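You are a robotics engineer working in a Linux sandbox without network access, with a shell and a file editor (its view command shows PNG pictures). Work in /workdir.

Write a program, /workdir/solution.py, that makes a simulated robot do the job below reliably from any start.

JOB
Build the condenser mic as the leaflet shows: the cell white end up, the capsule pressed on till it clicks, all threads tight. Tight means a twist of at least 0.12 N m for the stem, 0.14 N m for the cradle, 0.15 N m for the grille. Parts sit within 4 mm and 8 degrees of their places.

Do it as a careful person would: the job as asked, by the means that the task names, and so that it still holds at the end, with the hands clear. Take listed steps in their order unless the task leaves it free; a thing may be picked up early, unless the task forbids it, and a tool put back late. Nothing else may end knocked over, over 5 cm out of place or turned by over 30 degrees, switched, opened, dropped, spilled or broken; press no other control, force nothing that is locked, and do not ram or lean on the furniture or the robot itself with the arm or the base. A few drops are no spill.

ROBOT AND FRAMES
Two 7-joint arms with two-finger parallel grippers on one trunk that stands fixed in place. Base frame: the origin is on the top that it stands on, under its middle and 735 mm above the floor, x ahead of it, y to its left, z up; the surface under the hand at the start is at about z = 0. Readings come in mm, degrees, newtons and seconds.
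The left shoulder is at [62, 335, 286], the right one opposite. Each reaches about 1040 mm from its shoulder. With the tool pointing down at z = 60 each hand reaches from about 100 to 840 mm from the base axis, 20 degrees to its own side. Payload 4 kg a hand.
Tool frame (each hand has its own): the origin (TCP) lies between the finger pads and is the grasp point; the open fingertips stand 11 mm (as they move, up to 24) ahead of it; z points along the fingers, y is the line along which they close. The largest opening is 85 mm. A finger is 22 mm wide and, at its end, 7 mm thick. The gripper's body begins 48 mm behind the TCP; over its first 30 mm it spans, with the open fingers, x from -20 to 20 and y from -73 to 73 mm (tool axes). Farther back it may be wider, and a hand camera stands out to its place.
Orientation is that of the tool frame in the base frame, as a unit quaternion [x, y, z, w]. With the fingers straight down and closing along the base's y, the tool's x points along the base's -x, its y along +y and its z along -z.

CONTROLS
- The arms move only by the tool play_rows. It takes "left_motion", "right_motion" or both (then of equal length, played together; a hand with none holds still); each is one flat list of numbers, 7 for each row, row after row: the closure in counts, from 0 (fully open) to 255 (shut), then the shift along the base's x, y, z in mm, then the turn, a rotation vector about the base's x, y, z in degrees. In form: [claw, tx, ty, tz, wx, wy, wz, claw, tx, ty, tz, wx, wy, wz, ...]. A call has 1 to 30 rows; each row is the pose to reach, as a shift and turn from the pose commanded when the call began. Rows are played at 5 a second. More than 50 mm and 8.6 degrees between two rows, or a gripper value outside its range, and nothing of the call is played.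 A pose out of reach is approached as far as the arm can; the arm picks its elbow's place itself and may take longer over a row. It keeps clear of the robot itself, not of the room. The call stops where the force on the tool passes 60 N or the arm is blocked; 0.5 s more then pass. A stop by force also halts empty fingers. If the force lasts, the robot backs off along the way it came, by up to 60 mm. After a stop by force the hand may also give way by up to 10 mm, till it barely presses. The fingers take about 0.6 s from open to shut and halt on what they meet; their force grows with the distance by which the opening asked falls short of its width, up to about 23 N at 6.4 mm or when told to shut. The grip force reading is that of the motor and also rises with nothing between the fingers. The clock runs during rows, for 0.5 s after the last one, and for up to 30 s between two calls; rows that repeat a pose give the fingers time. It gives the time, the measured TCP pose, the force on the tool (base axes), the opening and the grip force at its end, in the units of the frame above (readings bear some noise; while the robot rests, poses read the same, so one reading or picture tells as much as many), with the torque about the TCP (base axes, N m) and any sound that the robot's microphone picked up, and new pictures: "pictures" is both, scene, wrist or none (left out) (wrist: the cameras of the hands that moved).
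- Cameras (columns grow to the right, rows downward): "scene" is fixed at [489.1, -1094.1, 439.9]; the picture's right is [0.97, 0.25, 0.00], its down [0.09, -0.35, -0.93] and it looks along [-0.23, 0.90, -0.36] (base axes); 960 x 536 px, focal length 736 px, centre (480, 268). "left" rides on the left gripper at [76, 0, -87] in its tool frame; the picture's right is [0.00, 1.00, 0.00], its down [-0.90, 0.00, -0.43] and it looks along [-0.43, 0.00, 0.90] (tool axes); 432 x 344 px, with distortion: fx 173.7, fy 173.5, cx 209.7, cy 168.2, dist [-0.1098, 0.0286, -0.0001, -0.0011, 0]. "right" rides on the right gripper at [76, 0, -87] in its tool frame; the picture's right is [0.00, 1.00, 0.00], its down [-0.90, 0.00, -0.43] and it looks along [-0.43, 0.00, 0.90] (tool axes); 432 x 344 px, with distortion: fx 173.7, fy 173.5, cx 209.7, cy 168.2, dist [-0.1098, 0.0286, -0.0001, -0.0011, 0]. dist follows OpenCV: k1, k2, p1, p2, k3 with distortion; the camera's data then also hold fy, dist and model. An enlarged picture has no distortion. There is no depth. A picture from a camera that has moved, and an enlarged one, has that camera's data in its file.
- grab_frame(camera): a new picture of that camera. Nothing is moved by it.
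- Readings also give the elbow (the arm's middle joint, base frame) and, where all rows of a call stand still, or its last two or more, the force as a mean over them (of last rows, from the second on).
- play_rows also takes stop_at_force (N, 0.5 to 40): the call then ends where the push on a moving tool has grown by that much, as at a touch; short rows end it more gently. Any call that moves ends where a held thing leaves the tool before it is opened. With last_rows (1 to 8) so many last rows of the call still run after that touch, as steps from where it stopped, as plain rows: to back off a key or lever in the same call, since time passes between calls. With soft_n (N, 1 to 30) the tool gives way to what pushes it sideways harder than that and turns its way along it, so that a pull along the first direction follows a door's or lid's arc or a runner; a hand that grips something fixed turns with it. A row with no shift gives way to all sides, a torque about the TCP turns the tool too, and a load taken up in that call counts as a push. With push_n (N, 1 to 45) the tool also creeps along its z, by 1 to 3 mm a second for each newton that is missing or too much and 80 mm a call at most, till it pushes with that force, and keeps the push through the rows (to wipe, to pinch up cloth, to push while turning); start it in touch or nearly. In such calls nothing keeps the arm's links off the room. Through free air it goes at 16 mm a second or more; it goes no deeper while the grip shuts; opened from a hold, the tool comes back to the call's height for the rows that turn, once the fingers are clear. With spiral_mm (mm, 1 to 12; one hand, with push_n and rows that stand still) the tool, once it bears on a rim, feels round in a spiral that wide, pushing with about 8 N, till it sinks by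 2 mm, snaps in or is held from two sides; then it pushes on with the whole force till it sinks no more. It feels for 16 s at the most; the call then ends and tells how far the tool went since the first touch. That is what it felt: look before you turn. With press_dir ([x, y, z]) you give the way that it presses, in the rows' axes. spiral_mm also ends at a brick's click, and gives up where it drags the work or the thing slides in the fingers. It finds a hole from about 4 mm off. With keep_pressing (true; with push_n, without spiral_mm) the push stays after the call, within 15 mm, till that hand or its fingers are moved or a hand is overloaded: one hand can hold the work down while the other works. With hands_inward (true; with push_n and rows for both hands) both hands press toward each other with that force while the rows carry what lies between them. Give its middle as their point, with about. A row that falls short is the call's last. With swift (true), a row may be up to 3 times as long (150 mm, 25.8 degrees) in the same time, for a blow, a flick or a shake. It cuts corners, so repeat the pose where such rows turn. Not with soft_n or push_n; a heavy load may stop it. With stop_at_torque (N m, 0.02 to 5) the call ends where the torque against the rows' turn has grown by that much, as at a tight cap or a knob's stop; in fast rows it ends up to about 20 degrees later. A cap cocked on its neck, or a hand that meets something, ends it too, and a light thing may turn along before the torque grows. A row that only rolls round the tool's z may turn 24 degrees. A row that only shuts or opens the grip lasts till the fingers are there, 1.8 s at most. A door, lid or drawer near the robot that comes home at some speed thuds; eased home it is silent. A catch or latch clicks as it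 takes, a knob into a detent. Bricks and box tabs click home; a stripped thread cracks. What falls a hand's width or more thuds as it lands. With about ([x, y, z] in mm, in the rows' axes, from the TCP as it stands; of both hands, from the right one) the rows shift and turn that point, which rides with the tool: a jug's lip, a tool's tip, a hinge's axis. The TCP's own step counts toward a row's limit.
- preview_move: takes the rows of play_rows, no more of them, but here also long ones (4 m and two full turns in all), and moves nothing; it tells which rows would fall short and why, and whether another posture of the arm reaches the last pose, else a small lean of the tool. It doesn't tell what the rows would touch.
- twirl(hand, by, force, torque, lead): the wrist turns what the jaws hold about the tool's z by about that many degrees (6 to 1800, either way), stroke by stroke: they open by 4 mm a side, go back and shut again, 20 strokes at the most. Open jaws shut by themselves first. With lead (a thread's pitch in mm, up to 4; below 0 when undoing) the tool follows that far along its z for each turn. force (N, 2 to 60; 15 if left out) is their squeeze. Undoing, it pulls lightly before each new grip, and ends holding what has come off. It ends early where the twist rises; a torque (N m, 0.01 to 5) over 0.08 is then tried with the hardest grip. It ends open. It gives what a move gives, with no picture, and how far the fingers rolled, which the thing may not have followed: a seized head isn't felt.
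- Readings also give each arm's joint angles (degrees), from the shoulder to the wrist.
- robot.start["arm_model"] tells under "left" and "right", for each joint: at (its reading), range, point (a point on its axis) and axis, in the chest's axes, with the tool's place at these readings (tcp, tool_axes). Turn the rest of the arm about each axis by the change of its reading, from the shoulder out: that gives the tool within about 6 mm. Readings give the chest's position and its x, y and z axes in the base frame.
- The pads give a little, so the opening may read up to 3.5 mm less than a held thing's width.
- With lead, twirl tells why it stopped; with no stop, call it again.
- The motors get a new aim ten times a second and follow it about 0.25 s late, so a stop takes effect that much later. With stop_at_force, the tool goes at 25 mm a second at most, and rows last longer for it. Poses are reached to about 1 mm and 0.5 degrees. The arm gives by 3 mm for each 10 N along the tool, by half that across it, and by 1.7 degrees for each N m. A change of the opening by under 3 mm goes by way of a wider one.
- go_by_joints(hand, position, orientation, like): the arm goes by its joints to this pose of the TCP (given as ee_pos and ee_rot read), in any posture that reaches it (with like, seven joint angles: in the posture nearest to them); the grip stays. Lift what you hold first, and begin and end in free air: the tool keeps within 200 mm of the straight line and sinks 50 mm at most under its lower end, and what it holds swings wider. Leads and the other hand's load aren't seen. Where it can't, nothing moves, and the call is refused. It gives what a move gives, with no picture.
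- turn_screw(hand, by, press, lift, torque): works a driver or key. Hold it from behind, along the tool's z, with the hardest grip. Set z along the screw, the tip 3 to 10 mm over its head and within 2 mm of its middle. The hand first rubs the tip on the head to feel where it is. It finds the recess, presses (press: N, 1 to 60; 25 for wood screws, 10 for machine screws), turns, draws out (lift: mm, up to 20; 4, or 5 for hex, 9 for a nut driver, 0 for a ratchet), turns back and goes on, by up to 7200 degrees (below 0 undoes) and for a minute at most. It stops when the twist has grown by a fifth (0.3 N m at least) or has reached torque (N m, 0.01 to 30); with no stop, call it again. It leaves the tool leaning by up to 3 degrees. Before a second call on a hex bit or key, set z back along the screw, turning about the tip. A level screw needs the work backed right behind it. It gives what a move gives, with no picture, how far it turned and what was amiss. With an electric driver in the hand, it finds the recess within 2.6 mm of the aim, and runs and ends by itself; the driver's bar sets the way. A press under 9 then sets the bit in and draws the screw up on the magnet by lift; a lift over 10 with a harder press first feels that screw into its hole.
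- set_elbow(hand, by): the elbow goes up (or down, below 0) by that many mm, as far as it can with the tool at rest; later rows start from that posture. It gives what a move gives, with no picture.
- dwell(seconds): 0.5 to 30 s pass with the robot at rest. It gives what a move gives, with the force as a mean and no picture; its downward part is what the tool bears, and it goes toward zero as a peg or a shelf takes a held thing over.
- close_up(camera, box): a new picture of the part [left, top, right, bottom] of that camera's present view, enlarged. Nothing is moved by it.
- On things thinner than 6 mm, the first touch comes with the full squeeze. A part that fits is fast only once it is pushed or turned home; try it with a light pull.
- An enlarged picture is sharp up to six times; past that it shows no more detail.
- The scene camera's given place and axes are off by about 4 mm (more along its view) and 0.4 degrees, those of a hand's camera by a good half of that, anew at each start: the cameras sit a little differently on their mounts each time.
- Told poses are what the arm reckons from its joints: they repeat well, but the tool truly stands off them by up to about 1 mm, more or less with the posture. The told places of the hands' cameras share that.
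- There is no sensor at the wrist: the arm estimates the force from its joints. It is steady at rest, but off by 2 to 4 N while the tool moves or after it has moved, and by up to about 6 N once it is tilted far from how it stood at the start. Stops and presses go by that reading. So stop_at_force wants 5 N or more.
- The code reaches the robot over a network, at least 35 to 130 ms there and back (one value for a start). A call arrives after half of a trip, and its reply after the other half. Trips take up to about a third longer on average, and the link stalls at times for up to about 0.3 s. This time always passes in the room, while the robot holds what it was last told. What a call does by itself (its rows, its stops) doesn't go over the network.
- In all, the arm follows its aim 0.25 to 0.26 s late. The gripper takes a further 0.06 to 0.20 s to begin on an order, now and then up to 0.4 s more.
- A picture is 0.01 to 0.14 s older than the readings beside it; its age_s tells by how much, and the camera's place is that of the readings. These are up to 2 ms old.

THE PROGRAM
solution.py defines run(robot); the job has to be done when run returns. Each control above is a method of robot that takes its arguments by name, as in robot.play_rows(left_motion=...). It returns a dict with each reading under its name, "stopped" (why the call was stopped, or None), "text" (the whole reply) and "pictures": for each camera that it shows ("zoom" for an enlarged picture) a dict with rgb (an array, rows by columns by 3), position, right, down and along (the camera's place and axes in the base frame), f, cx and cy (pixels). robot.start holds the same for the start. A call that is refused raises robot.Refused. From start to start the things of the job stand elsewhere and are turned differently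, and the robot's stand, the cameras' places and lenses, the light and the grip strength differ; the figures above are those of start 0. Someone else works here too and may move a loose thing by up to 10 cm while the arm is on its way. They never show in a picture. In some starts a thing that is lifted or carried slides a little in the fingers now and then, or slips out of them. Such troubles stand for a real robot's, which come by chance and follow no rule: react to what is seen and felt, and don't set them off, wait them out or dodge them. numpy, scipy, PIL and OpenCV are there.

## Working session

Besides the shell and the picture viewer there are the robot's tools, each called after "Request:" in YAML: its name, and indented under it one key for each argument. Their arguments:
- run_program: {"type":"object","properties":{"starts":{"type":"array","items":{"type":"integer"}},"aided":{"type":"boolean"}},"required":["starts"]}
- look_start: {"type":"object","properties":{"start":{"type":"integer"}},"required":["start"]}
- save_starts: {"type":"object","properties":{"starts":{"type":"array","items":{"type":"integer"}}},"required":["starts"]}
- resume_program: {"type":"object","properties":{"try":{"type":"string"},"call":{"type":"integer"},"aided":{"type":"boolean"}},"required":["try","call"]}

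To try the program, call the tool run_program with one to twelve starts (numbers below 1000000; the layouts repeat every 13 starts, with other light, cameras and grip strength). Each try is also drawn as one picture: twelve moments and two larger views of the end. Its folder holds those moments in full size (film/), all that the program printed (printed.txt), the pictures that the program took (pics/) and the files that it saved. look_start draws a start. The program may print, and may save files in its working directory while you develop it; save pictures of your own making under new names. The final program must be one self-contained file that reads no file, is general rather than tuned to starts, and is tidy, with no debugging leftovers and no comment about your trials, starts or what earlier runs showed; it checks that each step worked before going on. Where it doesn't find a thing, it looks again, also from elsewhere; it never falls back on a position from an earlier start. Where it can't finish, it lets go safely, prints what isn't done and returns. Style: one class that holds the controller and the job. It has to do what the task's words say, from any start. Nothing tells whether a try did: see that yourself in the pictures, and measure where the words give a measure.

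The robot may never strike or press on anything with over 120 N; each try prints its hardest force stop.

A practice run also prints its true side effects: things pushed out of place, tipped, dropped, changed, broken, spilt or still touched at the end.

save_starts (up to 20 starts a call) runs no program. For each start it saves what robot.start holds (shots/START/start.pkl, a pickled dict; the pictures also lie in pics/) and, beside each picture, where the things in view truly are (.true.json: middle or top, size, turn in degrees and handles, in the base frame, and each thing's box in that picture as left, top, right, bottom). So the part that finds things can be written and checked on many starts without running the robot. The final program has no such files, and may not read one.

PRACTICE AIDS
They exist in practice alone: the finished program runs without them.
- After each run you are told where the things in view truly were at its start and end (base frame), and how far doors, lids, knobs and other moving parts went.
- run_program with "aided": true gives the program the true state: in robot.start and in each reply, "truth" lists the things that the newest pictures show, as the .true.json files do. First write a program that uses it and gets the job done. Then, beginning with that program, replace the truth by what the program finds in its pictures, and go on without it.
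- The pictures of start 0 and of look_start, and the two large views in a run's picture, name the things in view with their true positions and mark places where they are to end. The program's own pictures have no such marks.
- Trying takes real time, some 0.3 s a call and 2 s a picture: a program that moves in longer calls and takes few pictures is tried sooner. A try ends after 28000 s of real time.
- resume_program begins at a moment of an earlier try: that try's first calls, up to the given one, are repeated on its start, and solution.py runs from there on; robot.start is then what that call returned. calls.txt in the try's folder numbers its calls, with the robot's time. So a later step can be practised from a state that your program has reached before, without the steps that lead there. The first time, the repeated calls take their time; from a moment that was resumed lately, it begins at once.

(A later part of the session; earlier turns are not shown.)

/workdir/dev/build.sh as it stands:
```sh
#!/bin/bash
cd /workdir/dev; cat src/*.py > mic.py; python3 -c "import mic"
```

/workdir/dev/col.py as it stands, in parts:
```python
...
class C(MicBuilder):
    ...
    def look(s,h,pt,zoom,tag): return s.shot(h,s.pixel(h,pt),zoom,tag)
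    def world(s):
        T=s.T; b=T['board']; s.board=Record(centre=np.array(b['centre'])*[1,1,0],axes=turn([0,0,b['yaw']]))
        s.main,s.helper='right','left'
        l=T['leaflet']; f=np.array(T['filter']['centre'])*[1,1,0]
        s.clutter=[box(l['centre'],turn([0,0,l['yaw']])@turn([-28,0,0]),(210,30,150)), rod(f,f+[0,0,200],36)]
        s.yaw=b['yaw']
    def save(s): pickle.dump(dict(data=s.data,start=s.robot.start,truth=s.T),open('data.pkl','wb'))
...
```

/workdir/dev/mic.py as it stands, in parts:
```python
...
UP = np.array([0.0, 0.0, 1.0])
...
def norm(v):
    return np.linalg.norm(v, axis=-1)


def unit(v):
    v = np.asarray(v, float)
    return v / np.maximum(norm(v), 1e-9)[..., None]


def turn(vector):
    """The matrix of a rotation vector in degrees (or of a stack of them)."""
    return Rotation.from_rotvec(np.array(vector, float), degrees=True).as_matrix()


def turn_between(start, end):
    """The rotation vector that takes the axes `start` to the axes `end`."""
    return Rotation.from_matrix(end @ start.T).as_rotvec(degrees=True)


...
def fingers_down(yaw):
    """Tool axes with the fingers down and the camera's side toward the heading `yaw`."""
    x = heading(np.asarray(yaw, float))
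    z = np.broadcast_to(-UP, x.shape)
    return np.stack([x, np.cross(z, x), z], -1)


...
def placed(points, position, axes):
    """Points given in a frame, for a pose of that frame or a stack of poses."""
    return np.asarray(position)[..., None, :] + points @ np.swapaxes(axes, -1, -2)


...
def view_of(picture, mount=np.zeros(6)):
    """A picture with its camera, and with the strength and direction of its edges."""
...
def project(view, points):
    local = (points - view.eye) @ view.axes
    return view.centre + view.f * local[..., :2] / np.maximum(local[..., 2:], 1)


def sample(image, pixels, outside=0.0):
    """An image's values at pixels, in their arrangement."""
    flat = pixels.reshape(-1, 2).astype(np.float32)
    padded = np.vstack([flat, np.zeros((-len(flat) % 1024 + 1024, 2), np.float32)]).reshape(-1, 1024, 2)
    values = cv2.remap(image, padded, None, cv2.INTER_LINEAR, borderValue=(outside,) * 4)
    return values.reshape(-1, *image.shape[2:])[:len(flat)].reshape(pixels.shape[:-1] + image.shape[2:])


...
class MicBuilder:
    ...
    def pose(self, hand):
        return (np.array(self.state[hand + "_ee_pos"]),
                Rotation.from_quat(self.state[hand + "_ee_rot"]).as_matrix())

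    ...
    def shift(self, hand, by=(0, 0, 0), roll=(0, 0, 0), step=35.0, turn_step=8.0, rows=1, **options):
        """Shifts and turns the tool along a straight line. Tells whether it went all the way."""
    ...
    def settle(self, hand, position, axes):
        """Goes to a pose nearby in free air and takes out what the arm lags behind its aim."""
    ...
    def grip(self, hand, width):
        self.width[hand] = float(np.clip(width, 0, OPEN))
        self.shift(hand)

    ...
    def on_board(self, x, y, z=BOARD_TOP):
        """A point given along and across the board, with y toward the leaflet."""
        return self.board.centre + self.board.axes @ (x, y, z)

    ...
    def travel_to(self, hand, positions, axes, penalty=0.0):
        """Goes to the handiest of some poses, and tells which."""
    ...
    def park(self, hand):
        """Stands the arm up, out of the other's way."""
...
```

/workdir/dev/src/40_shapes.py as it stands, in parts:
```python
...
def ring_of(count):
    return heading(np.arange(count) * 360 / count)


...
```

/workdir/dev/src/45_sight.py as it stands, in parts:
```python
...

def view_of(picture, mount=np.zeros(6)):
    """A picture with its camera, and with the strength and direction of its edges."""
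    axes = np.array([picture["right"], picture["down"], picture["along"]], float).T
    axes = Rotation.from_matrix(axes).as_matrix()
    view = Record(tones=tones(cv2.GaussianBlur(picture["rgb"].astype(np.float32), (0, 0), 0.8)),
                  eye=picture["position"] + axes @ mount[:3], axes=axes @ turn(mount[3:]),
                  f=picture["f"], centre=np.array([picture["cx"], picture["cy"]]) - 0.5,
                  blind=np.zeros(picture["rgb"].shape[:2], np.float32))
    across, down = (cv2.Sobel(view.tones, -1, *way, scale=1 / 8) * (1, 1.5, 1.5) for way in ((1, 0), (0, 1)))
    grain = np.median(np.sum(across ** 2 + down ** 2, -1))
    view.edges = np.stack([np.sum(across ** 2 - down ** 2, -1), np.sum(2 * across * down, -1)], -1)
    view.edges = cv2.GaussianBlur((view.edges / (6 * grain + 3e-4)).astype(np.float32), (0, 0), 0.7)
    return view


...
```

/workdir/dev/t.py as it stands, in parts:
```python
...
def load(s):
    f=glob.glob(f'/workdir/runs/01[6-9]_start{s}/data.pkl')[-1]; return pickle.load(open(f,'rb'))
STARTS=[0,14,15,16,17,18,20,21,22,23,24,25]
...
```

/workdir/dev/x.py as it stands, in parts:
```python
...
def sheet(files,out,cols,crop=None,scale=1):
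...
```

View /workdir/pics/a.png

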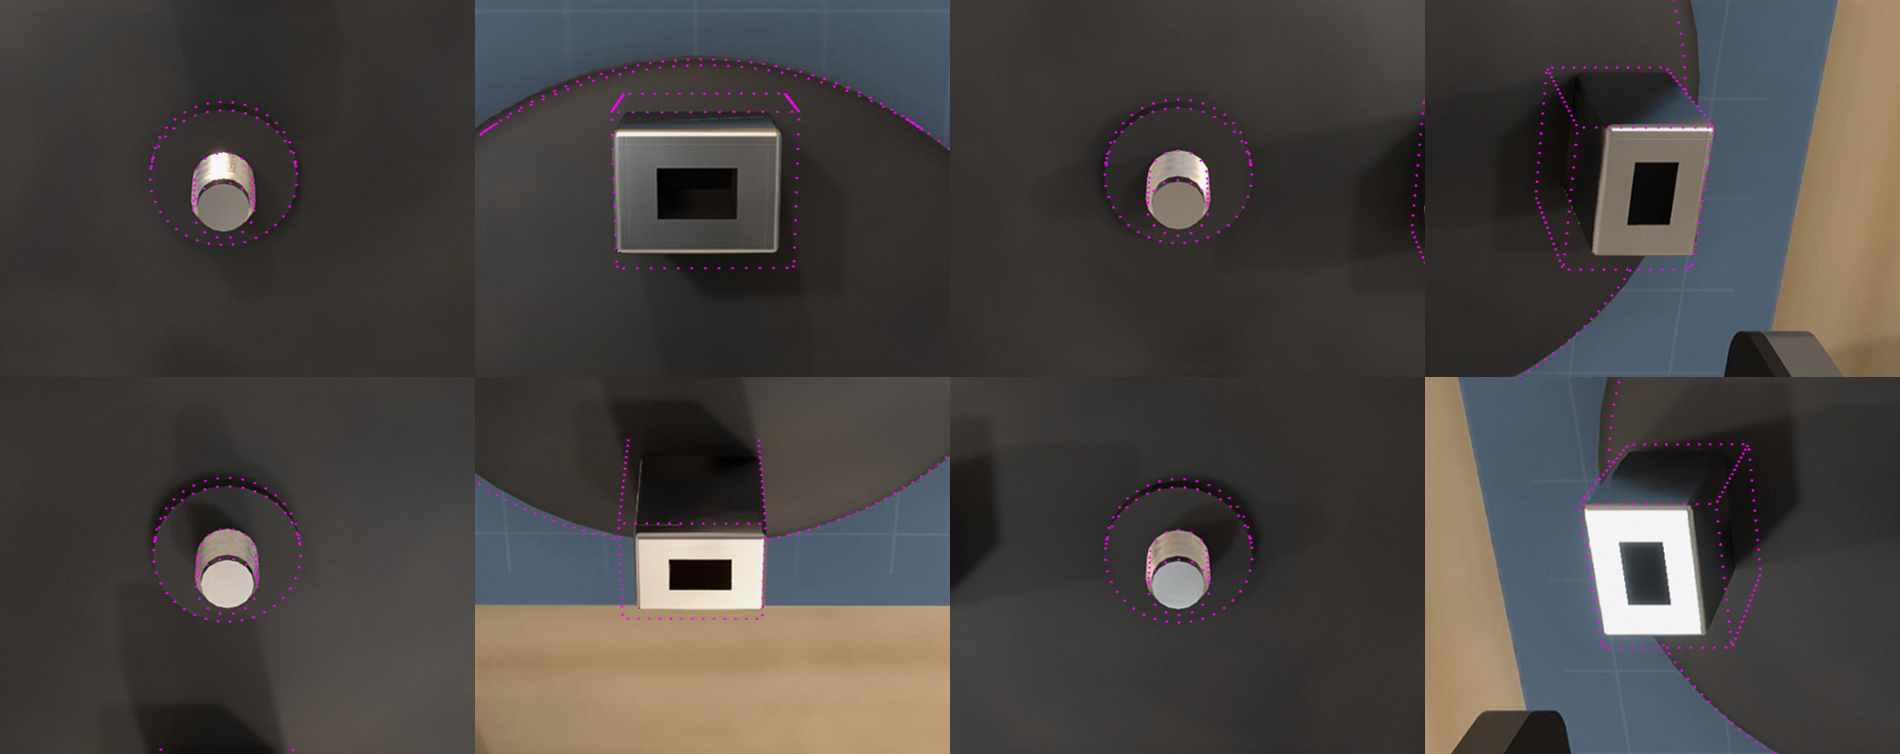

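```bash
cd /workdir/dev; cat > ba.py <<'E'
"""offline bundle adjustment with free shape parameters"""
from t import *
def circ(r,z,n=48,c=(0,0)):
    g=ring_of(n); return r*g+[c[0],c[1],z],np.cross(UP,g)
def seg(a,b,n=12):
    a,b=np.array(a,float),np.array(b,float); return a+(np.arange(n)[:,None]+1)/(n+1)*(b-a),np.tile(unit(b-a),(n,1))
def rect(c,hx,hy,n=12):
    c=np.array(c,float); K=[c+[-hx,-hy,0],c+[hx,-hy,0],c+[hx,hy,0],c+[-hx,hy,0]]
    return join([seg(K[i],K[(i+1)%4],n) for i in range(4)])
def join(L): return np.vstack([l[0] for l in L]),np.vstack([l[1] for l in L])
def cam(v,mount):
    return Record(eye=v.eye+v.axes@mount[:3],axes=v.axes@turn(mount[3:]),f=v.f,centre=v.centre)
def match(v,c,P,Dir,blur):
    px=project(c,P); tan=unit(project(c,P+.1*Dir)-px); n=tan[:,::-1]*(1,-1)
    sc=v.f/((P-c.eye)@c.axes[:,2]); w=np.maximum(blur*sc,.9); st=np.linspace(-3,3,2*int(np.clip(4*w.max(),8,60))+1)
    te=sample(v.edges,px[:,None]+(w[:,None]*st)[...,None]*n[:,None]); tw=np.stack([n[:,0]**2-n[:,1]**2,2*n[:,0]*n[:,1]],-1)
    en=np.maximum(np.sum(te*tw[:,None],-1),0); cr=ndimage.maximum_filter1d(en,7,axis=1)
    cl=(en/(cr+1e-6))**4*cr/(cr+1)*np.exp(-st**2/2); off=(cl@st)/(cl.sum(1)+1e-6)*w
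    return px+n*off[:,None],n,cl.max(1),w
def bundle(obs,x,sig,blurs,verbose=False):
    """obs: list of (view, keys, fn(x)->(mount,P,Dir)); x dict of arrays; sig dict of prior sigmas (free keys)"""
    keys=[k for k in x if k in sig]; x={k:np.array(v,float) for k,v in x.items()}; x0={k:v.copy() for k,v in x.items()}
    idx={};n=0
    for k in keys: idx[k]=n; n+=x[k].size
    S=np.concatenate([np.broadcast_to(sig[k],x[k].shape).ravel() for k in keys]).astype(float)+1e-6
    for b in blurs:
        H=np.diag(1/S**2); g=-np.concatenate([(x[k]-x0[k]).ravel() for k in keys])/S**2; sup=[]
        for v,ks,fn in obs:
            mo,P,Dir=fn(x); c=cam(v,mo); tgt,nn,sure,w=match(v,c,P,Dir,b); px=project(c,P); r=np.sum((tgt-px)*nn,1); sup.append(sure)
            J=[];I=[]
            for k in ks:
                if k not in idx: continue
                for i in range(x[k].size):
                    x[k][i]+=.01; mo,P2,_=fn(x); x[k][i]-=.01
                    J.append(np.sum((project(cam(v,mo),P2)-px)*nn,1)/.01); I.append(idx[k]+i)
            J=np.array(J); W=(sure/w)**2/2; H[np.ix_(I,I)]+=J*W@J.T; g[I]+=1.3*J@(W*r)
        d=np.linalg.solve(H,g)
        for k in keys: x[k]+=d[idx[k]:idx[k]+x[k].size]
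        if verbose: print(b,np.mean(np.concatenate(sup)))
    return x,sup
def show(items,x,out,cols=4,k=1):
    ims=[]
    for rgb,(v,ks,fn) in items:
        mo,P,_=fn(x); im=cv2.resize(rgb,None,fx=k,fy=k,interpolation=cv2.INTER_CUBIC)
        for u in (project(cam(v,mo),P)+.5)*k-.5:
            if np.abs(u).max()<5000: cv2.circle(im,tuple(np.round(u*16).astype(int)),12,(255,0,255),-1,cv2.LINE_AA,4)
        ims.append(im)
    sheet(ims,out,cols)
E
cat > cal1.py <<'E'
from ba import *
x={'shape':[5.2,3.2,50,39,3.9,30,64,12]}; sig={'shape':[.5,.5,1,1,.3,1,1,2]}
obs=[];items=[]
for s in STARTS:
    D=load(s); T=D['truth']; F=[d for d in D['data'] if d['tag'].startswith('foot')]
    x[f'm{s}']=np.zeros(6); sig[f'm{s}']=[2,2,2,.25,.25,.25]
    x[f'f{s}']=[*T['board']['centre'][:2],9,T['board']['yaw']]; sig[f'f{s}']=[1,1,.5,.5]
    for d in F:
        def fn(x,s=s,tag=d['tag']):
            h=x['shape']; f=x[f'f{s}']
            P,Dd=join({'foot_stud':[circ(h[4],h[5])],'foot_socket':[rect((0,-h[2],h[3]),h[0],h[1])],'foot_wide':[circ(h[6],h[7],100)]}[tag])
            R=turn([0,0,f[3]]); return x[f'm{s}'],P@R.T+f[:3],Dd@R.T
        obs.append((view_of(d),['shape',f'm{s}',f'f{s}'],fn)); items.append((d['rgb'],obs[-1]))
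# init mounts: coarse stage on the rim, then the rest
sg=dict(sig); del sg['shape']
y,sup=bundle([o for o in obs[0::3]],x,sg,[4,3,2,1.5,1,.7])
y,sup=bundle(obs,y,sg,[1,.7,.5,.5])
y,sup=bundle(obs,y,sig,[.5,.5,.3,.3,.2,.2,.15,.15,.1,.1],True)
print(y['shape'])
for s in STARTS: print(s,y[f'm{s}'],y[f'f{s}'],y[f'f{s}']-x[f'f{s}'])
print(np.array([u.mean() for u in sup]).reshape(-1,3).T)
pickle.dump(y,open('cal1.pkl','wb')); show(items[:12],y,'/workdir/pics/a.png')
E
time python3 cal1.py
```

```text
0.5 0.555879002299966
0.5 0.5738006058974684
0.3 0.5290366133937379
0.3 0.5323225464058026
0.2 0.4997692998750126
0.2 0.5004121169991077
0.15 0.4815288887880759
0.15 0.4820373658675609
0.1 0.4816282926386762
0.1 0.4817762374092599
[ 5.13  3.07 49.74 39.21  4.15 29.22 64.21 11.71]
0 [0. 0. 0. 0. 0. 0.] [ 336.02 -230.26    5.83  -45.23] [ 0.02 -0.26 -3.17 -0.23]
14 [0. 0. 0. 0. 0. 0.] [ 336.32 -229.01    6.2   -44.74] [ 0.32  0.99 -2.8   0.26]
15 [0. 0. 0. 0. 0. 0.] [ 337.74 -229.05   10.27  -45.29] [ 1.74  0.95  1.27 -0.29]
16 [0. 0. 0. 0. 0. 0.] [ 336.59 -229.78   11.9   -45.59] [ 0.59  0.22  2.9  -0.59]
17 [0. 0. 0. 0. 0. 0.] [ 300.37 -264.88    9.41  -45.7 ] [-0.63  0.12  0.41 -0.7 ]
18 [0. 0. 0. 0. 0. 0.] [ 335.41 -230.9    10.31  -44.89] [-0.59 -0.9   1.31  0.11]
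20 [0. 0. 0. 0. 0. 0.] [225.06  49.06   6.89 -89.44] [ 0.06 -0.94 -2.11  0.56]
21 [0. 0. 0. 0. 0. 0.] [ 334.6  -230.02    7.63  -45.39] [-1.4  -0.02 -1.37 -0.39]
22 [0. 0. 0. 0. 0. 0.] [ 334.78 -230.54    3.79  -45.34] [-1.22 -0.54 -5.21 -0.34]
23 [0. 0. 0. 0. 0. 0.] [ 335.97 -229.91   11.28  -44.6 ] [-0.03  0.09  2.28  0.4 ]
24 [0. 0. 0. 0. 0. 0.] [ 301.32 -266.33    9.67  -45.05] [ 0.32 -1.33  0.67 -0.05]
25 [0. 0. 0. 0. 0. 0.] [ 337.09 -227.93   11.35  -44.91] [1.09 2.07 2.35 0.09]
[[0.49 0.5  0.55 0.47 0.5  0.63 0.5  0.38 0.47 0.44 0.59 0.5  0.51 0.47 0.6  0.53 0.26 0.36 0.6  0.31 0.36 0.46 0.52 0.43 0.71 0.74 0.62 0.75 0.67 0.65 0.69 0.67 0.62
  0.64 0.62 0.64 0.62 0.54 0.72 0.7  0.69 0.69 0.59 0.7  0.71 0.67]
 [0.14 0.11 0.43 0.22 0.16 0.63 0.19 0.13 0.14 0.22 0.21 0.13 0.18 0.27 0.32 0.27 0.04 0.09 0.28 0.07 0.74 0.24 0.23 0.34 0.72 0.66 0.37 0.36 0.29 0.36 0.64 0.72 0.87
  0.9  0.53 0.38 0.37 0.44 0.44 0.48 0.37 0.52 0.32 0.54 0.48 0.76]
 [0.05 0.27 0.94 0.3  0.29 0.46 0.46 0.39 0.04 0.38 0.29 0.06 0.05 0.03 0.84 0.29 0.06 0.04 0.35 0.22 0.25 0.28 0.93 0.2  0.66 0.73 0.1  0.92 0.39 0.02 0.55 0.8  0.96
  0.74 0.09 0.23 0.82 0.4  0.29 0.52 0.47 0.08 0.37 0.9  0.87 0.55]]
real	0m24.575s
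user	0m22.284s
sys	0m1.821s
```

```bash
cd /workdir/dev; sed -i 's/mo,P2,_=fn(x); x\[k\]\[i\]-=.01/mo,P2,_=fn(x); mo=np.array(mo); x[k][i]-=.01/' ba.py; time python3 cal1.py
```

```text
0.5 0.7818247243448148
0.5 0.8524661985598554
0.3 0.8173223683659268
0.3 0.8193923332711892
0.2 0.7863265860073694
0.2 0.793312067446554
0.15 0.7788188965641464
0.15 0.7862745394906547
0.1 0.7885911511549618
0.1 0.790528038053647
[ 5.15  3.15 49.32 39.62  4.12 29.62 64.34 11.41]
0 [ 0.73  2.53  0.3   0.15 -0.02 -0.03] [ 336.09 -230.87    8.92  -45.07] [ 0.09 -0.87 -0.08 -0.07]
14 [ 0.67  0.27 -3.21 -0.32  0.21  0.1 ] [ 335.66 -229.59    8.82  -44.77] [-0.34  0.41 -0.18  0.23]
15 [ 1.44 -2.   -0.41 -0.37  0.08  0.01] [ 337.69 -229.56    9.04  -45.13] [ 1.69  0.44  0.04 -0.13]
16 [ 0.5  -1.07  0.08  0.24  0.19  0.15] [ 336.98 -230.12    9.05  -44.92] [ 0.98 -0.12  0.05  0.08]
17 [-1.46 -1.33 -1.93 -0.22 -0.28 -0.09] [ 299.38 -264.07    8.93  -44.87] [-1.62  0.93 -0.07  0.13]
18 [ 0.09 -0.9   5.75 -0.35 -0.06 -0.01] [ 335.67 -230.73    9.27  -45.05] [-0.33 -0.73  0.27 -0.05]
20 [-0.04  0.68 -1.91 -0.08  0.04  0.1 ] [224.97  49.01   8.87 -89.72] [-0.03 -0.99 -0.13  0.28]
21 [-0.92  0.39 -2.64  0.02  0.03  0.01] [ 334.63 -230.13    8.87  -45.08] [-1.37 -0.13 -0.13 -0.08]
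22 [ 0.71  2.11 -3.3  -0.08 -0.23 -0.2 ] [ 334.76 -230.54    8.81  -45.16] [-1.24 -0.54 -0.19 -0.16]
23 [-0.33 -0.7  -0.39  0.19 -0.05 -0.09] [ 335.88 -230.18    9.08  -45.22] [-0.12 -0.18  0.08 -0.22]
24 [-0.44 -0.03 -1.09  0.17  0.04  0.07] [ 301.3  -266.59    9.05  -44.79] [ 0.3  -1.59  0.05  0.21]
25 [-1.   -0.62  1.93  0.04  0.26  0.11] [ 336.89 -227.99    9.23  -44.94] [0.89 2.01 0.23 0.06]
[[0.86 0.83 0.83 0.83 0.82 0.77 0.81 0.78 0.8  0.78 0.75 0.75 0.84 0.79 0.81 0.77 0.83 0.73 0.74 0.74 0.85 0.79 0.8  0.81 0.73 0.75 0.85 0.76 0.76 0.79 0.87 0.79 0.77
  0.79 0.85 0.75 0.73 0.72 0.84 0.77 0.81 0.81 0.68 0.73 0.72 0.67]
 [0.75 0.7  0.9  0.81 0.72 0.72 0.85 0.87 0.59 0.72 0.79 0.82 0.75 0.73 0.7  0.87 0.67 0.68 0.89 0.81 0.69 0.66 0.85 0.87 0.91 0.86 0.76 0.75 0.89 0.91 0.74 0.67 0.89
  0.86 0.69 0.71 0.89 0.9  0.58 0.68 0.72 0.86 0.62 0.63 0.51 0.62]
 [0.87 0.93 0.51 0.87 0.9  0.94 0.82 0.91 0.77 0.88 0.63 0.89 0.93 0.85 0.76 0.97 0.91 0.9  0.72 0.89 0.88 0.89 0.64 0.95 0.63 0.93 0.87 0.89 0.73 0.97 0.76 0.91 0.92
  0.89 0.9  0.96 0.73 0.88 0.3  0.82 0.85 0.9  0.78 0.94 0.64 0.87]]
real	0m23.319s
user	0m21.337s
sys	0m1.911s
```

```bash
cd /workdir/dev; cat > cal2.py <<'E'
from ba import *
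y=pickle.load(open('cal1.pkl','rb'))
# yi, tip, xnear, y1, y2, xfar, back, xtip
x={'g':[42.55,10.9,11,43.9,49.6,-11,-26.6,10.9]}; sig={'g':[.5,1,.5,1,1,.5,1,1]}
obs=[];items=[]
for s in STARTS:
    D=load(s); F=[d for d in D['data'] if d['tag']=='finger' and d['hand']=='right']
    x[f'm{s}']=y[f'm{s}']; sig[f'm{s}']=[.01]*6
    for d,side in zip(F,(-1,1)):
        def fn(x,s=s,side=side,tool=d['tool']):
            g=x['g']
            P,Dd=join([seg((g[2],g[3],g[6]+1),(g[2],g[3],6)),seg((g[2],g[4],g[6]+1),(g[2],g[4],6)),seg((g[5],g[0],-15),(g[5],g[0],6)),
                       seg((-7,g[0],g[1]),(7,g[0],g[1])),seg((g[2],g[3],g[6]),(g[2],g[4],g[6]),6)])
            P=P*[1,side,1]; Dd=Dd*[1,side,1]
            return x[f'm{s}'],placed(P,*tool),Dd@tool[1].T
        obs.append((view_of(d),['g',f'm{s}'],fn)); items.append((d['rgb'],obs[-1]))
z,sup=bundle(obs,x,sig,[1,1,.7,.7,.5,.5,.4,.4],True); print(z['g'])
show(items[:8],z,'/workdir/pics/a.png')
for s in STARTS: sig[f'm{s}']=[2,2,2,.25,.25,.25]; z[f'm{s}']=np.zeros(6)
g=sig.pop('g'); z,sup=bundle(obs,z,sig,[3,3,2,2,1,1,.7,.7,.5,.5,.3,.3,.2,.2])
sig['g']=g; z,sup=bundle(obs,z,sig,[.2,.2,.1,.1,.1,.1,.1],True); print(z['g'])
def err(m,p):  # where a point (tool frame) appears to be displaced, tool frame
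    A=np.array([[0,1,0],[-.9023,0,-.431],[-.431,0,.9023]]).T; c=np.array([76,0,-87.]); 
    return c+A@m[:3]+A@turn(m[3:])@A.T@(p-c)-p
for s in STARTS: print(s,y[f'm{s}'],z[f'm{s}'],'diff at tcp',err(z[f'm{s}'],np.array([0,0,0.]))-err(y[f'm{s}'],np.array([0,0,0.])),'at 80',err(z[f'm{s}'],np.array([0,0,80.]))-err(y[f'm{s}'],np.array([0,0,80.])))
print(np.array([u.mean() for u in sup]))
pickle.dump(z,open('cal2.pkl','wb'))
show(items[:8],z,'/workdir/pics/b.png')
E
time python3 cal2.py
```

```text
1 0.6168373213808332
1 0.6220655949796368
0.7 0.503049599809339
0.7 0.5082635980408199
0.5 0.4191221660304314
0.5 0.424467329701241
0.4 0.37254501520814287
0.4 0.3776568122892195
[ 42.36  10.25  10.83  43.62  51.08 -11.46 -27.72  10.9 ]
0.2 0.6367156184980276
0.2 0.6511883089355989
0.1 0.6180238887197523
0.1 0.6270729440104242
0.1 0.6311802092693984
0.1 0.6335762395337068
0.1 0.6336955266623683
[ 42.4   10.19  10.84  43.56  50.9  -11.47 -27.52  10.9 ]
0 [ 0.73  2.53  0.3   0.15 -0.02 -0.03] [ 1.87  3.58  1.65  0.03 -0.01 -0.  ] diff at tcp [-1.7   1.13  0.61] at 80 [-1.86  1.16  0.61]
14 [ 0.67  0.27 -3.21 -0.32  0.21  0.1 ] [ 0.78  3.09 -1.49 -0.2   0.22  0.35] diff at tcp [-3.11 -0.01  0.5 ] at 80 [-2.94  0.15  0.5 ]
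15 [ 1.44 -2.   -0.41 -0.37  0.08  0.01] [ 1.26 -1.25  0.15 -0.09  0.19  0.04] diff at tcp [-0.49  0.03  0.55] at 80 [-0.1   0.18  0.55]
16 [ 0.5  -1.07  0.08  0.24  0.19  0.15] [ 1.32 -1.06  1.26  0.16  0.25  0.3 ] diff at tcp [-0.66  0.86  0.95] at 80 [-0.78  1.03  0.95]
17 [-1.46 -1.33 -1.93 -0.22 -0.28 -0.09] [-2.93  1.01  0.42  0.   -0.13 -0.02] diff at tcp [-2.79 -1.2   1.4 ] at 80 [-2.48 -0.96  1.4 ]
18 [ 0.09 -0.9   5.75 -0.35 -0.06 -0.01] [ 2.17 -0.3   4.82 -0.08 -0.1  -0.17] diff at tcp [ 0.26  2.09 -0.74] at 80 [ 0.63  1.95 -0.74]
20 [-0.04  0.68 -1.91 -0.08  0.04  0.1 ] [ 2.44  1.16 -0.76 -0.06 -0.44 -0.28] diff at tcp [-0.9   1.75  0.86] at 80 [-0.87  0.92  0.85]
21 [-0.92  0.39 -2.64  0.02  0.03  0.01] [-1.34  2.21 -0.82 -0.02  0.02 -0.02] diff at tcp [-2.48 -0.42  0.81] at 80 [-2.53 -0.45  0.81]
22 [ 0.71  2.11 -3.3  -0.08 -0.23 -0.2 ] [ 1.42  4.07 -1.57 -0.12 -0.07 -0.21] diff at tcp [-2.56  1.02  0.67] at 80 [-2.61  1.21  0.67]
23 [-0.33 -0.7  -0.39  0.19 -0.05 -0.09] [ 0.23 -0.83  1.38  0.11  0.04 -0.22] diff at tcp [-0.76  0.82  1.55] at 80 [-0.87  0.86  1.55]
24 [-0.44 -0.03 -1.09  0.17  0.04  0.07] [ 1.59  0.05  0.39 -0.08  0.01  0.27] diff at tcp [-1.09  1.86  0.97] at 80 [-1.44  1.95  0.97]
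25 [-1.   -0.62  1.93  0.04  0.26  0.11] [ 0.06 -0.78  0.8   0.07 -0.32  0.1 ] diff at tcp [ 0.68 -0.06 -0.9 ] at 80 [ 0.73 -0.79 -0.9 ]
[0.72 0.66 0.73 0.71 0.72 0.65 0.7  0.7  0.69 0.7  0.46 0.3  0.57 0.43 0.73 0.66 0.72 0.72 0.73 0.67 0.71 0.67 0.57 0.27]
real	0m6.747s
user	0m5.592s
sys	0m0.364s
```

View /workdir/pics/b.png

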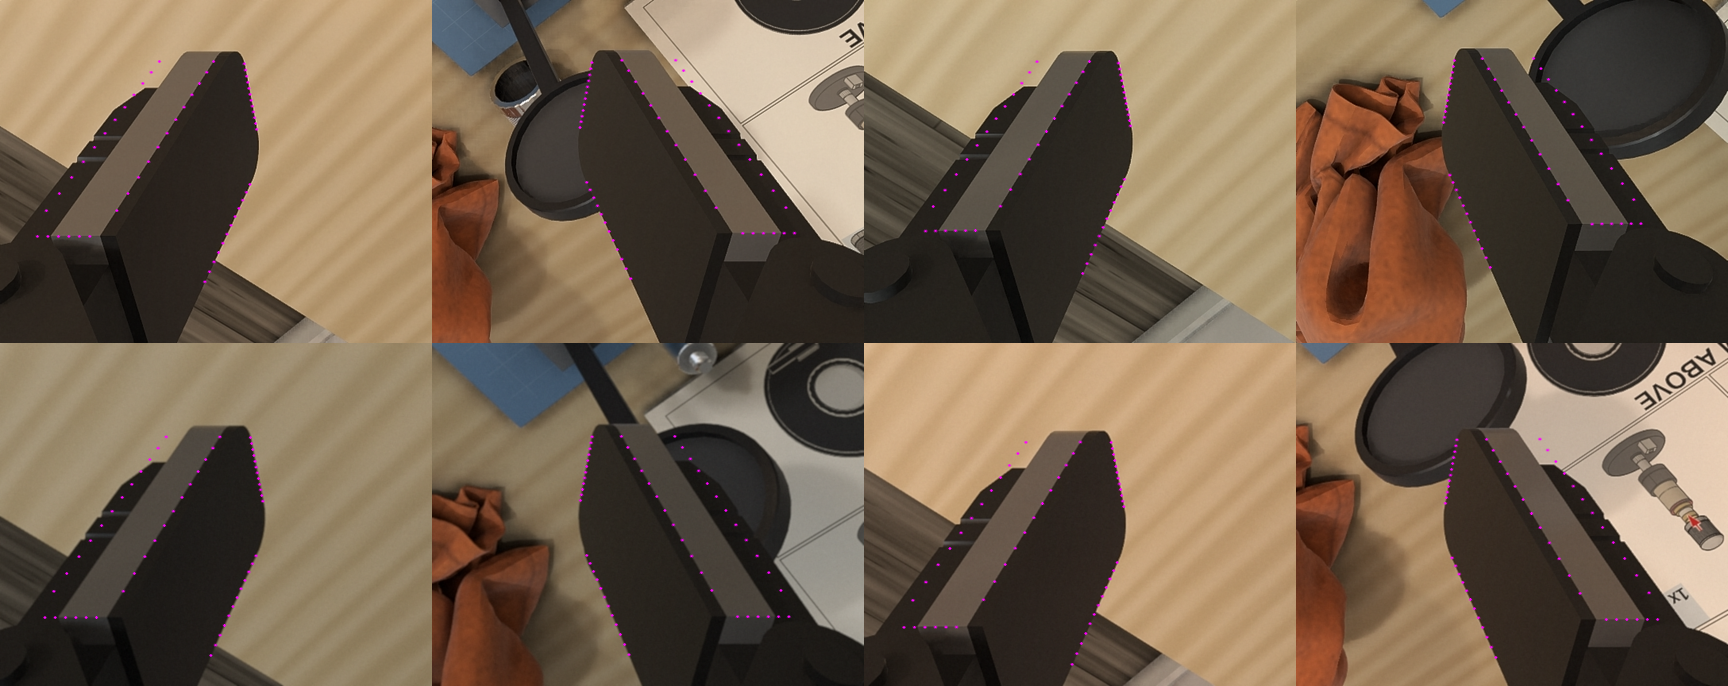

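```bash
cd /workdir/dev; cat > /workdir/solution.py <<'E'
import sys; sys.path.insert(0,'/workdir/dev')
from col import *
def run(robot):
    m=C(robot); h='right'; m.world(); m.park('left')
    n=min(('stem','cell','grille'),key=lambda n:norm(np.array(m.T[n]['centre'][:2])-(380,-330)))
    t=m.T[n]; c=np.array(t['centre']); top=t['foot_top_z'][1]
    m.travel_to(h,c*[1,1,0]+[0,0,150],fingers_down([45.]))
    m.grip(h,t['size'][0]+16)
    m.settle(h,c*[1,1,0]+[0,0,top+25],fingers_down(45.)); m.settle(h,c*[1,1,0]+[0,0,top-2],fingers_down(45.))
    m.grip(h,0); m.shift(h,(0,0,60))
    m.travel_to(h,m.on_board(0,0,130),fingers_down([170.]))
    R=[]
    for k in range(13):
        m.shift(h,(.13,.29,.17),(0,0,-22*(k>0)))
        P,A=m.pose(h); m.look(h,P+A[:,2]*10,4,'held'); R.append((np.array(m.T[n]['centre'])-P,A))
    M=np.vstack([np.c_[np.eye(2),A[:2,:2]] for e,A in R]); b=np.concatenate([e[:2] for e,A in R])
    sol=np.linalg.lstsq(M,b,rcond=None)[0]; print(n,'world',sol[:2],'tool',sol[2:],'rms',np.std(M@sol-b),'z',np.mean([e[2] for e,A in R]),'tilt',m.T[n]['tilt'])
    m.save()
E
```

```text
(no output)
```

Request:
run_program:
  starts: [14,18,24]
  aided: true

```text
start 14: the program ran to its end; ended at 49 s after 41 calls; force stops 0; side effects: mic cell is still touched; picture: runs/018_start14/film.png
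truly, at the start (base frame, mm): microphone body middle [242.0, -366.0, 41.0], turned 107.0 degrees; microphone cell middle [407.0, -322.0, 34.0], turned -31.0 degrees; trim ring middle [477.0, -435.0, 19.0], turned -135.0 degrees; pop filter middle [523.0, -353.0, 104.0], turned -45.0 degrees; stem middle [198.0, -198.0, 34.0], turned 145.0 degrees; cradle middle [146.0, -56.0, 27.0], turned -63.0 degrees; capsule middle [166.0, -253.0, 10.0], turned -159.0 degrees; grille middle [284.0, -432.0, 25.0], turned 61.0 degrees; microphone leaflet middle [513.0, -35.0, 133.0], turned -32.0 degrees; microphone foot middle [336.0, -230.0, 29.0], turned -45.0 degrees; microphone board middle [336.0, -230.0, 18.0], turned -45.0 degrees; orange band t-shirt middle [754.0, -407.0, 36.0], its own corners (two of the hem, then the upper outer ends) [[811.0, -352.0, 2.0], [767.0, -410.0, 2.0], [656.0, -376.0, 1.0], [852.0, -428.0, 1.0]], the middle of its top edge [687.0, -457.0, 5.0], 19% lying open
truly, at the end (base frame, mm): microphone body middle [242.0, -366.0, 41.0], turned 107.0 degrees; microphone cell middle [337.0, -226.0, 107.0], turned -172.0 degrees; trim ring middle [477.0, -435.0, 19.0], turned -135.0 degrees; pop filter middle [523.0, -353.0, 104.0], turned -45.0 degrees; stem middle [198.0, -198.0, 34.0], turned 145.0 degrees; cradle middle [146.0, -56.0, 27.0], turned -63.0 degrees; capsule middle [166.0, -253.0, 10.0], turned -159.0 degrees; grille middle [284.0, -432.0, 25.0], turned 61.0 degrees; microphone foot middle [336.0, -230.0, 29.0], turned -45.0 degrees; microphone board middle [336.0, -230.0, 18.0], turned -45.0 degrees; microphone leaflet middle [513.0, -35.0, 133.0], turned -32.0 degrees
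cell world [-0.73 -0.25] tool [-0.08 -0.03] rms 0.31570782872600184 z -25.330769230769235 tilt 0

start 18: the program ran to its end; ended at 52 s after 43 calls; force stops 0; side effects: mic stem is still touched; picture: runs/018_start18/film.png
truly, at the start (base frame, mm): microphone body middle [216.0, -49.0, 50.0], turned 26.0 degrees; microphone cell middle [288.0, -363.0, 25.0], turned -40.0 degrees; trim ring middle [477.0, -435.0, 19.0], turned -135.0 degrees; pop filter middle [523.0, -353.0, 104.0], turned -45.0 degrees; stem middle [360.0, -308.0, 34.0], turned -18.0 degrees; cradle middle [178.0, -212.0, 25.0], turned -74.0 degrees; capsule middle [172.0, -321.0, 10.0], turned 32.0 degrees; grille middle [456.0, -258.0, 34.0], turned -137.0 degrees; microphone leaflet middle [530.0, -91.0, 133.0], turned -43.0 degrees; microphone foot middle [336.0, -230.0, 29.0], turned -45.0 degrees; microphone board middle [336.0, -230.0, 18.0], turned -45.0 degrees; orange band t-shirt middle [754.0, -407.0, 36.0], its own corners (two of the hem, then the upper outer ends) [[811.0, -352.0, 2.0], [767.0, -410.0, 2.0], [656.0, -376.0, 1.0], [852.0, -428.0, 1.0]], the middle of its top edge [687.0, -457.0, 5.0], 19% lying open
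truly, at the end (base frame, mm): microphone body middle [216.0, -49.0, 50.0], turned 26.0 degrees; microphone cell middle [288.0, -363.0, 25.0], turned -40.0 degrees; trim ring middle [477.0, -435.0, 19.0], turned -135.0 degrees; pop filter middle [523.0, -353.0, 104.0], turned -45.0 degrees; stem middle [337.0, -226.0, 109.0], turned -158.0 degrees; cradle middle [178.0, -212.0, 25.0], turned -74.0 degrees; capsule middle [172.0, -321.0, 10.0], turned 32.0 degrees; grille middle [456.0, -258.0, 34.0], turned -137.0 degrees; microphone foot middle [336.0, -230.0, 29.0], turned -45.0 degrees; microphone board middle [336.0, -230.0, 18.0], turned -45.0 degrees; microphone leaflet middle [530.0, -91.0, 133.0], turned -43.0 degrees
stem world [-0.14 -0.05] tool [ 0.43 -0.06] rms 0.2665449882008005 z -22.95384615384615 tilt 0

start 24: the program crashed; ended at 33 s after 14 calls; force stops 0; side effects: none; picture: runs/018_start24/film.png
truly, at the start (base frame, mm): microphone body middle [153.0, -152.0, 50.0], turned 78.0 degrees; microphone cell middle [358.0, -154.0, 7.0], turned -45.0 degrees; trim ring middle [442.0, -470.0, 19.0], turned -135.0 degrees; pop filter middle [488.0, -389.0, 104.0], turned -45.0 degrees; stem middle [306.0, -455.0, 25.0], turned -79.0 degrees; cradle middle [155.0, -402.0, 18.0], turned -22.0 degrees; capsule middle [525.0, -380.0, 19.0], turned -50.0 degrees; grille middle [253.0, -395.0, 25.0], turned -38.0 degrees; microphone leaflet middle [509.0, -121.0, 133.0], turned -46.0 degrees; microphone foot middle [301.0, -265.0, 29.0], turned -45.0 degrees; microphone board middle [301.0, -265.0, 18.0], turned -45.0 degrees
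truly, at the end (base frame, mm): microphone body middle [153.0, -152.0, 50.0], turned 78.0 degrees; microphone cell middle [358.0, -154.0, 7.0], turned -45.0 degrees; trim ring middle [442.0, -470.0, 19.0], turned -135.0 degrees; pop filter middle [488.0, -389.0, 104.0], turned -45.0 degrees; stem middle [306.0, -455.0, 25.0], turned -79.0 degrees; cradle middle [155.0, -402.0, 18.0], turned -22.0 degrees; capsule middle [525.0, -380.0, 19.0], turned -50.0 degrees; grille middle [253.0, -395.0, 25.0], turned -38.0 degrees; microphone foot middle [301.0, -265.0, 29.0], turned -45.0 degrees; microphone board middle [301.0, -265.0, 18.0], turned -45.0 degrees; microphone leaflet middle [509.0, -121.0, 133.0], turned -46.0 degrees
Traceback (most recent call last):
  File "solution.py", line 11, in run
    m.travel_to(h,m.on_board(0,0,130),fingers_down([170.]))
    ~~~~~~~~~~~^^^^^^^^^^^^^^^^^^^^^^^^^^^^^^^^^^^^^^^^^^^^
  File "/workdir/dev/mic.py", line 624, in travel_to
    raise Setback(f"the {hand} arm finds no clear pose")
mic.Setback: the right arm finds no clear pose
```

```bash
cd /workdir/dev; python3 - <<'E'
from t import *
np.set_printoptions(precision=3)
for f in ('017_start14','018_start14'):
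  D=pickle.load(open(f'/workdir/runs/{f}/data.pkl','rb'))['data']
  for d in D:
    if d['hand']=='right' and d['tag'] in('finger','survey_full','foot_stud','held','foot_wide'):
        P,A=d['tool']; v=view_of(d); print(d['tag'],(d['position']-P)@A, turn_between(np.eye(3),A.T@v.axes), np.round(np.degrees(np.arctan2(A[1,0],A[0,0]))),d['f'],d['cx'],d['cy'],d['age_s'])
print(d['right'],d['position'])
E
```

```text
finger [ 77.351  -0.075 -87.51 ] [-20.015 -19.955  88.272] -180.0 798.5 544.1 -63.8 0.031
finger [ 77.351  -0.075 -87.51 ] [-20.013 -19.957  88.271] -180.0 789.5 -111.0 -62.0 0.034
survey_full [ 74.649  -0.849 -87.544] [-19.97  -19.992  88.353] 45.0 173.7 209.7 168.2 0.042
survey_full [ 74.316  -0.569 -87.608] [-19.933 -20.012  88.328] 45.0 173.7 209.7 168.2 0.046
survey_full [ 74.713  -0.96  -87.726] [-20.003 -19.892  88.356] 45.0 173.7 209.7 168.2 0.048
foot_wide [ 76.809   0.854 -87.444] [-20.045 -20.025  88.266] -135.0 251.2 214.5 177.5 0.051
foot_stud [ 76.81    0.853 -87.544] [-20.047 -20.019  88.259] -135.0 1032.4 214.0 193.7 0.041
foot_wide [ 74.52    1.415 -87.582] [-19.9   -19.97   88.332] -45.0 251.3 216.2 177.5 0.05
foot_stud [ 74.591   1.486 -87.581] [-19.901 -19.974  88.348] -45.0 1032.4 220.0 193.7 0.03
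foot_wide [ 74.691  -1.028 -87.463] [-20.052 -19.822  88.338] 45.0 251.2 214.5 179.2 0.026
foot_stud [ 74.762  -0.957 -87.563] [-20.046 -19.816  88.341] 45.0 1032.4 214.0 199.7 0.029
foot_wide [ 76.725  -0.765 -87.458] [-20.025 -19.909  88.37 ] 135.0 251.2 214.5 179.2 0.025
foot_stud [ 76.725  -0.765 -87.458] [-20.013 -19.912  88.386] 135.0 1017.7 214.0 196.3 0.038
held [ 77.23   -0.383 -87.246] [-20.068 -19.987  88.316] 170.0 667.9 214.2 12.4 0.026
held [ 76.959  -0.856 -87.304] [-20.111 -19.98   88.326] 148.0 667.9 214.2 12.4 0.044
held [ 76.131  -1.01  -87.464] [-19.984 -19.997  88.288] 126.0 667.9 214.2 12.4 0.039
held [ 76.001  -1.452 -87.705] [-20.041 -19.92   88.343] 104.0 667.9 214.2 12.4 0.025
held [ 75.443  -1.66  -87.412] [-20.019 -19.946  88.23 ] 82.0 667.9 214.2 12.4 0.033
held [ 74.989  -1.546 -87.173] [-20.059 -19.866  88.194] 60.0 667.9 214.2 12.4 0.052
held [ 74.545  -0.77  -87.701] [-19.949 -19.917  88.248] 38.0 667.9 214.2 12.4 0.043
held [ 74.183  -0.233 -87.647] [-20.063 -19.978  88.351] 16.0 667.9 214.2 12.4 0.029
held [ 74.06    0.303 -87.165] [-20.009 -19.882  88.307] -6.0 667.9 214.2 12.4 0.037
held [ 74.526   0.429 -87.692] [-19.957 -19.863  88.323] -28.0 667.9 214.2 12.4 0.032
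held [ 75.057   0.778 -87.306] [-20.051 -19.96   88.206] -50.0 667.9 214.2 12.4 0.051
held [ 75.076   1.34  -87.3  ] [-19.948 -20.08   88.385] -72.0 667.9 214.2 12.4 0.046
held [ 75.629   1.103 -87.323] [-20.033 -19.91   88.247] -94.0 667.9 214.2 12.4 0.054
[-0.998  0.064 -0.003] [ 330.7 -301.2  219.6]
```

```bash
cd /workdir/dev
python3 - <<'E'
s=open('src/45_sight.py').read()
s=s.replace('''def view_of(picture, mount=np.zeros(6)):
    """A picture with its camera, and with the strength and direction of its edges."""
    axes = np.array([picture["right"], picture["down"], picture["along"]], float).T
    axes = Rotation.from_matrix(axes).as_matrix()
''','''def view_of(picture, eye, axes):
    """A picture with its camera, and with the strength and direction of its edges."""
''').replace('eye=picture["position"] + axes @ mount[:3], axes=axes @ turn(mount[3:]),\n                  f=','eye=eye, axes=axes, f=')
open('src/45_sight.py','w').write(s)
E
./build.sh
cat >> t.py <<'E'
C0=np.array([75.7,0,-87.4]); A0=Rotation.from_rotvec([-20,-20,88.3],degrees=True).as_matrix()
def vw(d,m=np.zeros(6)):
    P,A=d['tool']; return view_of(d,P+A@(C0+A0@m[:3]),A@A0@turn(m[3:]))
E
sed -i 's/view_of(d)/vw(d)/' cal1.py cal2.py; sed -i "s/43.9,49.6,-11/43.6,48.7,-11/; s/\[.5,1,.5,1,1,.5,1,1\]/[.5,1,.5,.5,.3,.5,1,1]/" cal2.py; python3 cal1.py | tail -20| head -14; python3 cal2.py | tail -15
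```

```text
0.1 0.7717573686886406
[ 5.15  3.14 49.41 39.44  4.13 29.43 64.43 11.22]
0 [ 1.23  3.01 -0.1   0.33 -0.2  -0.09] [ 336.3  -229.92    8.95  -44.96] [ 0.3   0.08 -0.05  0.04]
14 [-0.43  0.56 -3.34 -0.16  0.65  0.34] [ 336.99 -229.64    8.73  -45.03] [ 0.99  0.36 -0.27 -0.03]
15 [ 1.73 -2.05 -0.39 -0.32  0.05 -0.01] [ 336.57 -229.45    8.97  -45.02] [ 0.57  0.55 -0.03 -0.02]
16 [ 0.23 -1.11 -0.11  0.22  0.22  0.13] [ 335.96 -229.16    9.09  -44.77] [-0.04  0.84  0.09  0.23]
17 [-2.04 -1.24 -2.12 -0.16 -0.11 -0.01] [ 300.35 -265.02    8.91  -45.  ] [-0.65 -0.02 -0.09  0.  ]
18 [ 0.64 -0.05  5.22  0.02 -0.18 -0.15] [ 336.1  -229.96    9.35  -45.03] [ 0.1   0.04  0.35 -0.03]
20 [ 0.24  0.02 -2.3  -0.08 -0.03  0.09] [225.57  50.56   8.87 -89.62] [ 0.57  0.56 -0.13  0.38]
21 [-1.1  -0.58 -2.8  -0.27  0.03  0.04] [ 335.86 -230.38    8.95  -45.03] [-0.14 -0.38 -0.05 -0.03]
22 [ 0.72  2.14 -3.45 -0.01 -0.27 -0.13] [ 335.99 -229.5     8.79  -45.03] [-0.01  0.5  -0.21 -0.03]
23 [-1.11 -1.24  0.04  0.07  0.18  0.03] [ 335.05 -229.6     9.24  -45.27] [-0.95  0.4   0.24 -0.27]
24 [-0.03 -1.   -0.85 -0.07 -0.1   0.06] [ 300.73 -265.07    8.92  -44.74] [-0.27 -0.07 -0.08  0.26]
25 [ 0.35 -1.26  1.78 -0.09 -0.18 -0.05] [ 336.35 -229.28    9.07  -44.79] [0.35 0.72 0.07 0.21]
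0.1 0.9074453019708737
[ 42.98  10.44  11.6   44.14  49.23 -11.   -27.81  10.9 ]
0 [ 1.23  3.01 -0.1   0.33 -0.2  -0.09] [ 0.47  2.51 -0.1   0.2   0.04  0.14] diff at tcp [ 0.25 -0.41  0.05] at 80 [0.07 0.04 0.05]
14 [-0.43  0.56 -3.34 -0.16  0.65  0.34] [ 0.75  0.77 -4.05 -0.12  0.25  0.34] diff at tcp [ 0.17  0.42 -0.68] at 80 [ 0.22 -0.08 -0.67]
15 [ 1.73 -2.05 -0.39 -0.32  0.05 -0.01] [ 1.41 -1.25 -0.84 -0.05  0.14  0.06] diff at tcp [-0.11 -0.17 -0.38] at 80 [ 0.27 -0.02 -0.38]
16 [ 0.23 -1.11 -0.11  0.22  0.22  0.13] [ 0.52 -1.06 -0.19  0.29  0.17  0.28] diff at tcp [ 0.1   0.12 -0.  ] at 80 [ 0.2   0.16 -0.  ]
17 [-2.04 -1.24 -2.12 -0.16 -0.11 -0.01] [-1.94 -0.88 -1.9   0.08 -0.12  0.04] diff at tcp [-0.05  0.06  0.36] at 80 [0.29 0.08 0.36]
18 [ 0.64 -0.05  5.22  0.02 -0.18 -0.15] [ 0.31 -0.6   5.39 -0.03 -0.07 -0.01] diff at tcp [ 0.34 -0.19  0.32] at 80 [0.27 0.04 0.32]
20 [ 0.24  0.02 -2.3  -0.08 -0.03  0.09] [-0.09  1.27 -2.16  0.18  0.04  0.39] diff at tcp [-0.8  -0.35 -0.08] at 80 [-0.44 -0.08 -0.08]
21 [-1.1  -0.58 -2.8  -0.27  0.03  0.04] [-1.07  0.38 -3.03  0.07  0.05  0.  ] diff at tcp [-0.25  0.07 -0.16] at 80 [ 0.23  0.07 -0.16]
22 [ 0.72  2.14 -3.45 -0.01 -0.27 -0.13] [ 0.59  2.25 -3.72 -0.01 -0.19 -0.1 ] diff at tcp [ 0.01  0.   -0.3 ] at 80 [ 0.    0.12 -0.29]
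23 [-1.11 -1.24  0.04  0.07  0.18  0.03] [-0.59 -0.93  0.08  0.26 -0.01 -0.19] diff at tcp [-0.02  0.25  0.14] at 80 [ 0.24 -0.13  0.14]
24 [-0.03 -1.   -0.85 -0.07 -0.1   0.06] [-0.17 -0.78 -1.29  0.04 -0.06  0.34] diff at tcp [ 0.16 -0.21 -0.35] at 80 [ 0.32  0.02 -0.35]
25 [ 0.35 -1.26  1.78 -0.09 -0.18 -0.05] [-0.4  -0.46  1.65  0.12  0.07  0.12] diff at tcp [-0.35 -0.36 -0.19] at 80 [-0.06  0.06 -0.19]
[0.95 0.86 0.95 0.91 0.93 0.86 0.92 0.89 0.91 0.91 0.93 0.92 0.9  0.94 0.94 0.89 0.93 0.94 0.92 0.87 0.92 0.9  0.94 0.73]
```

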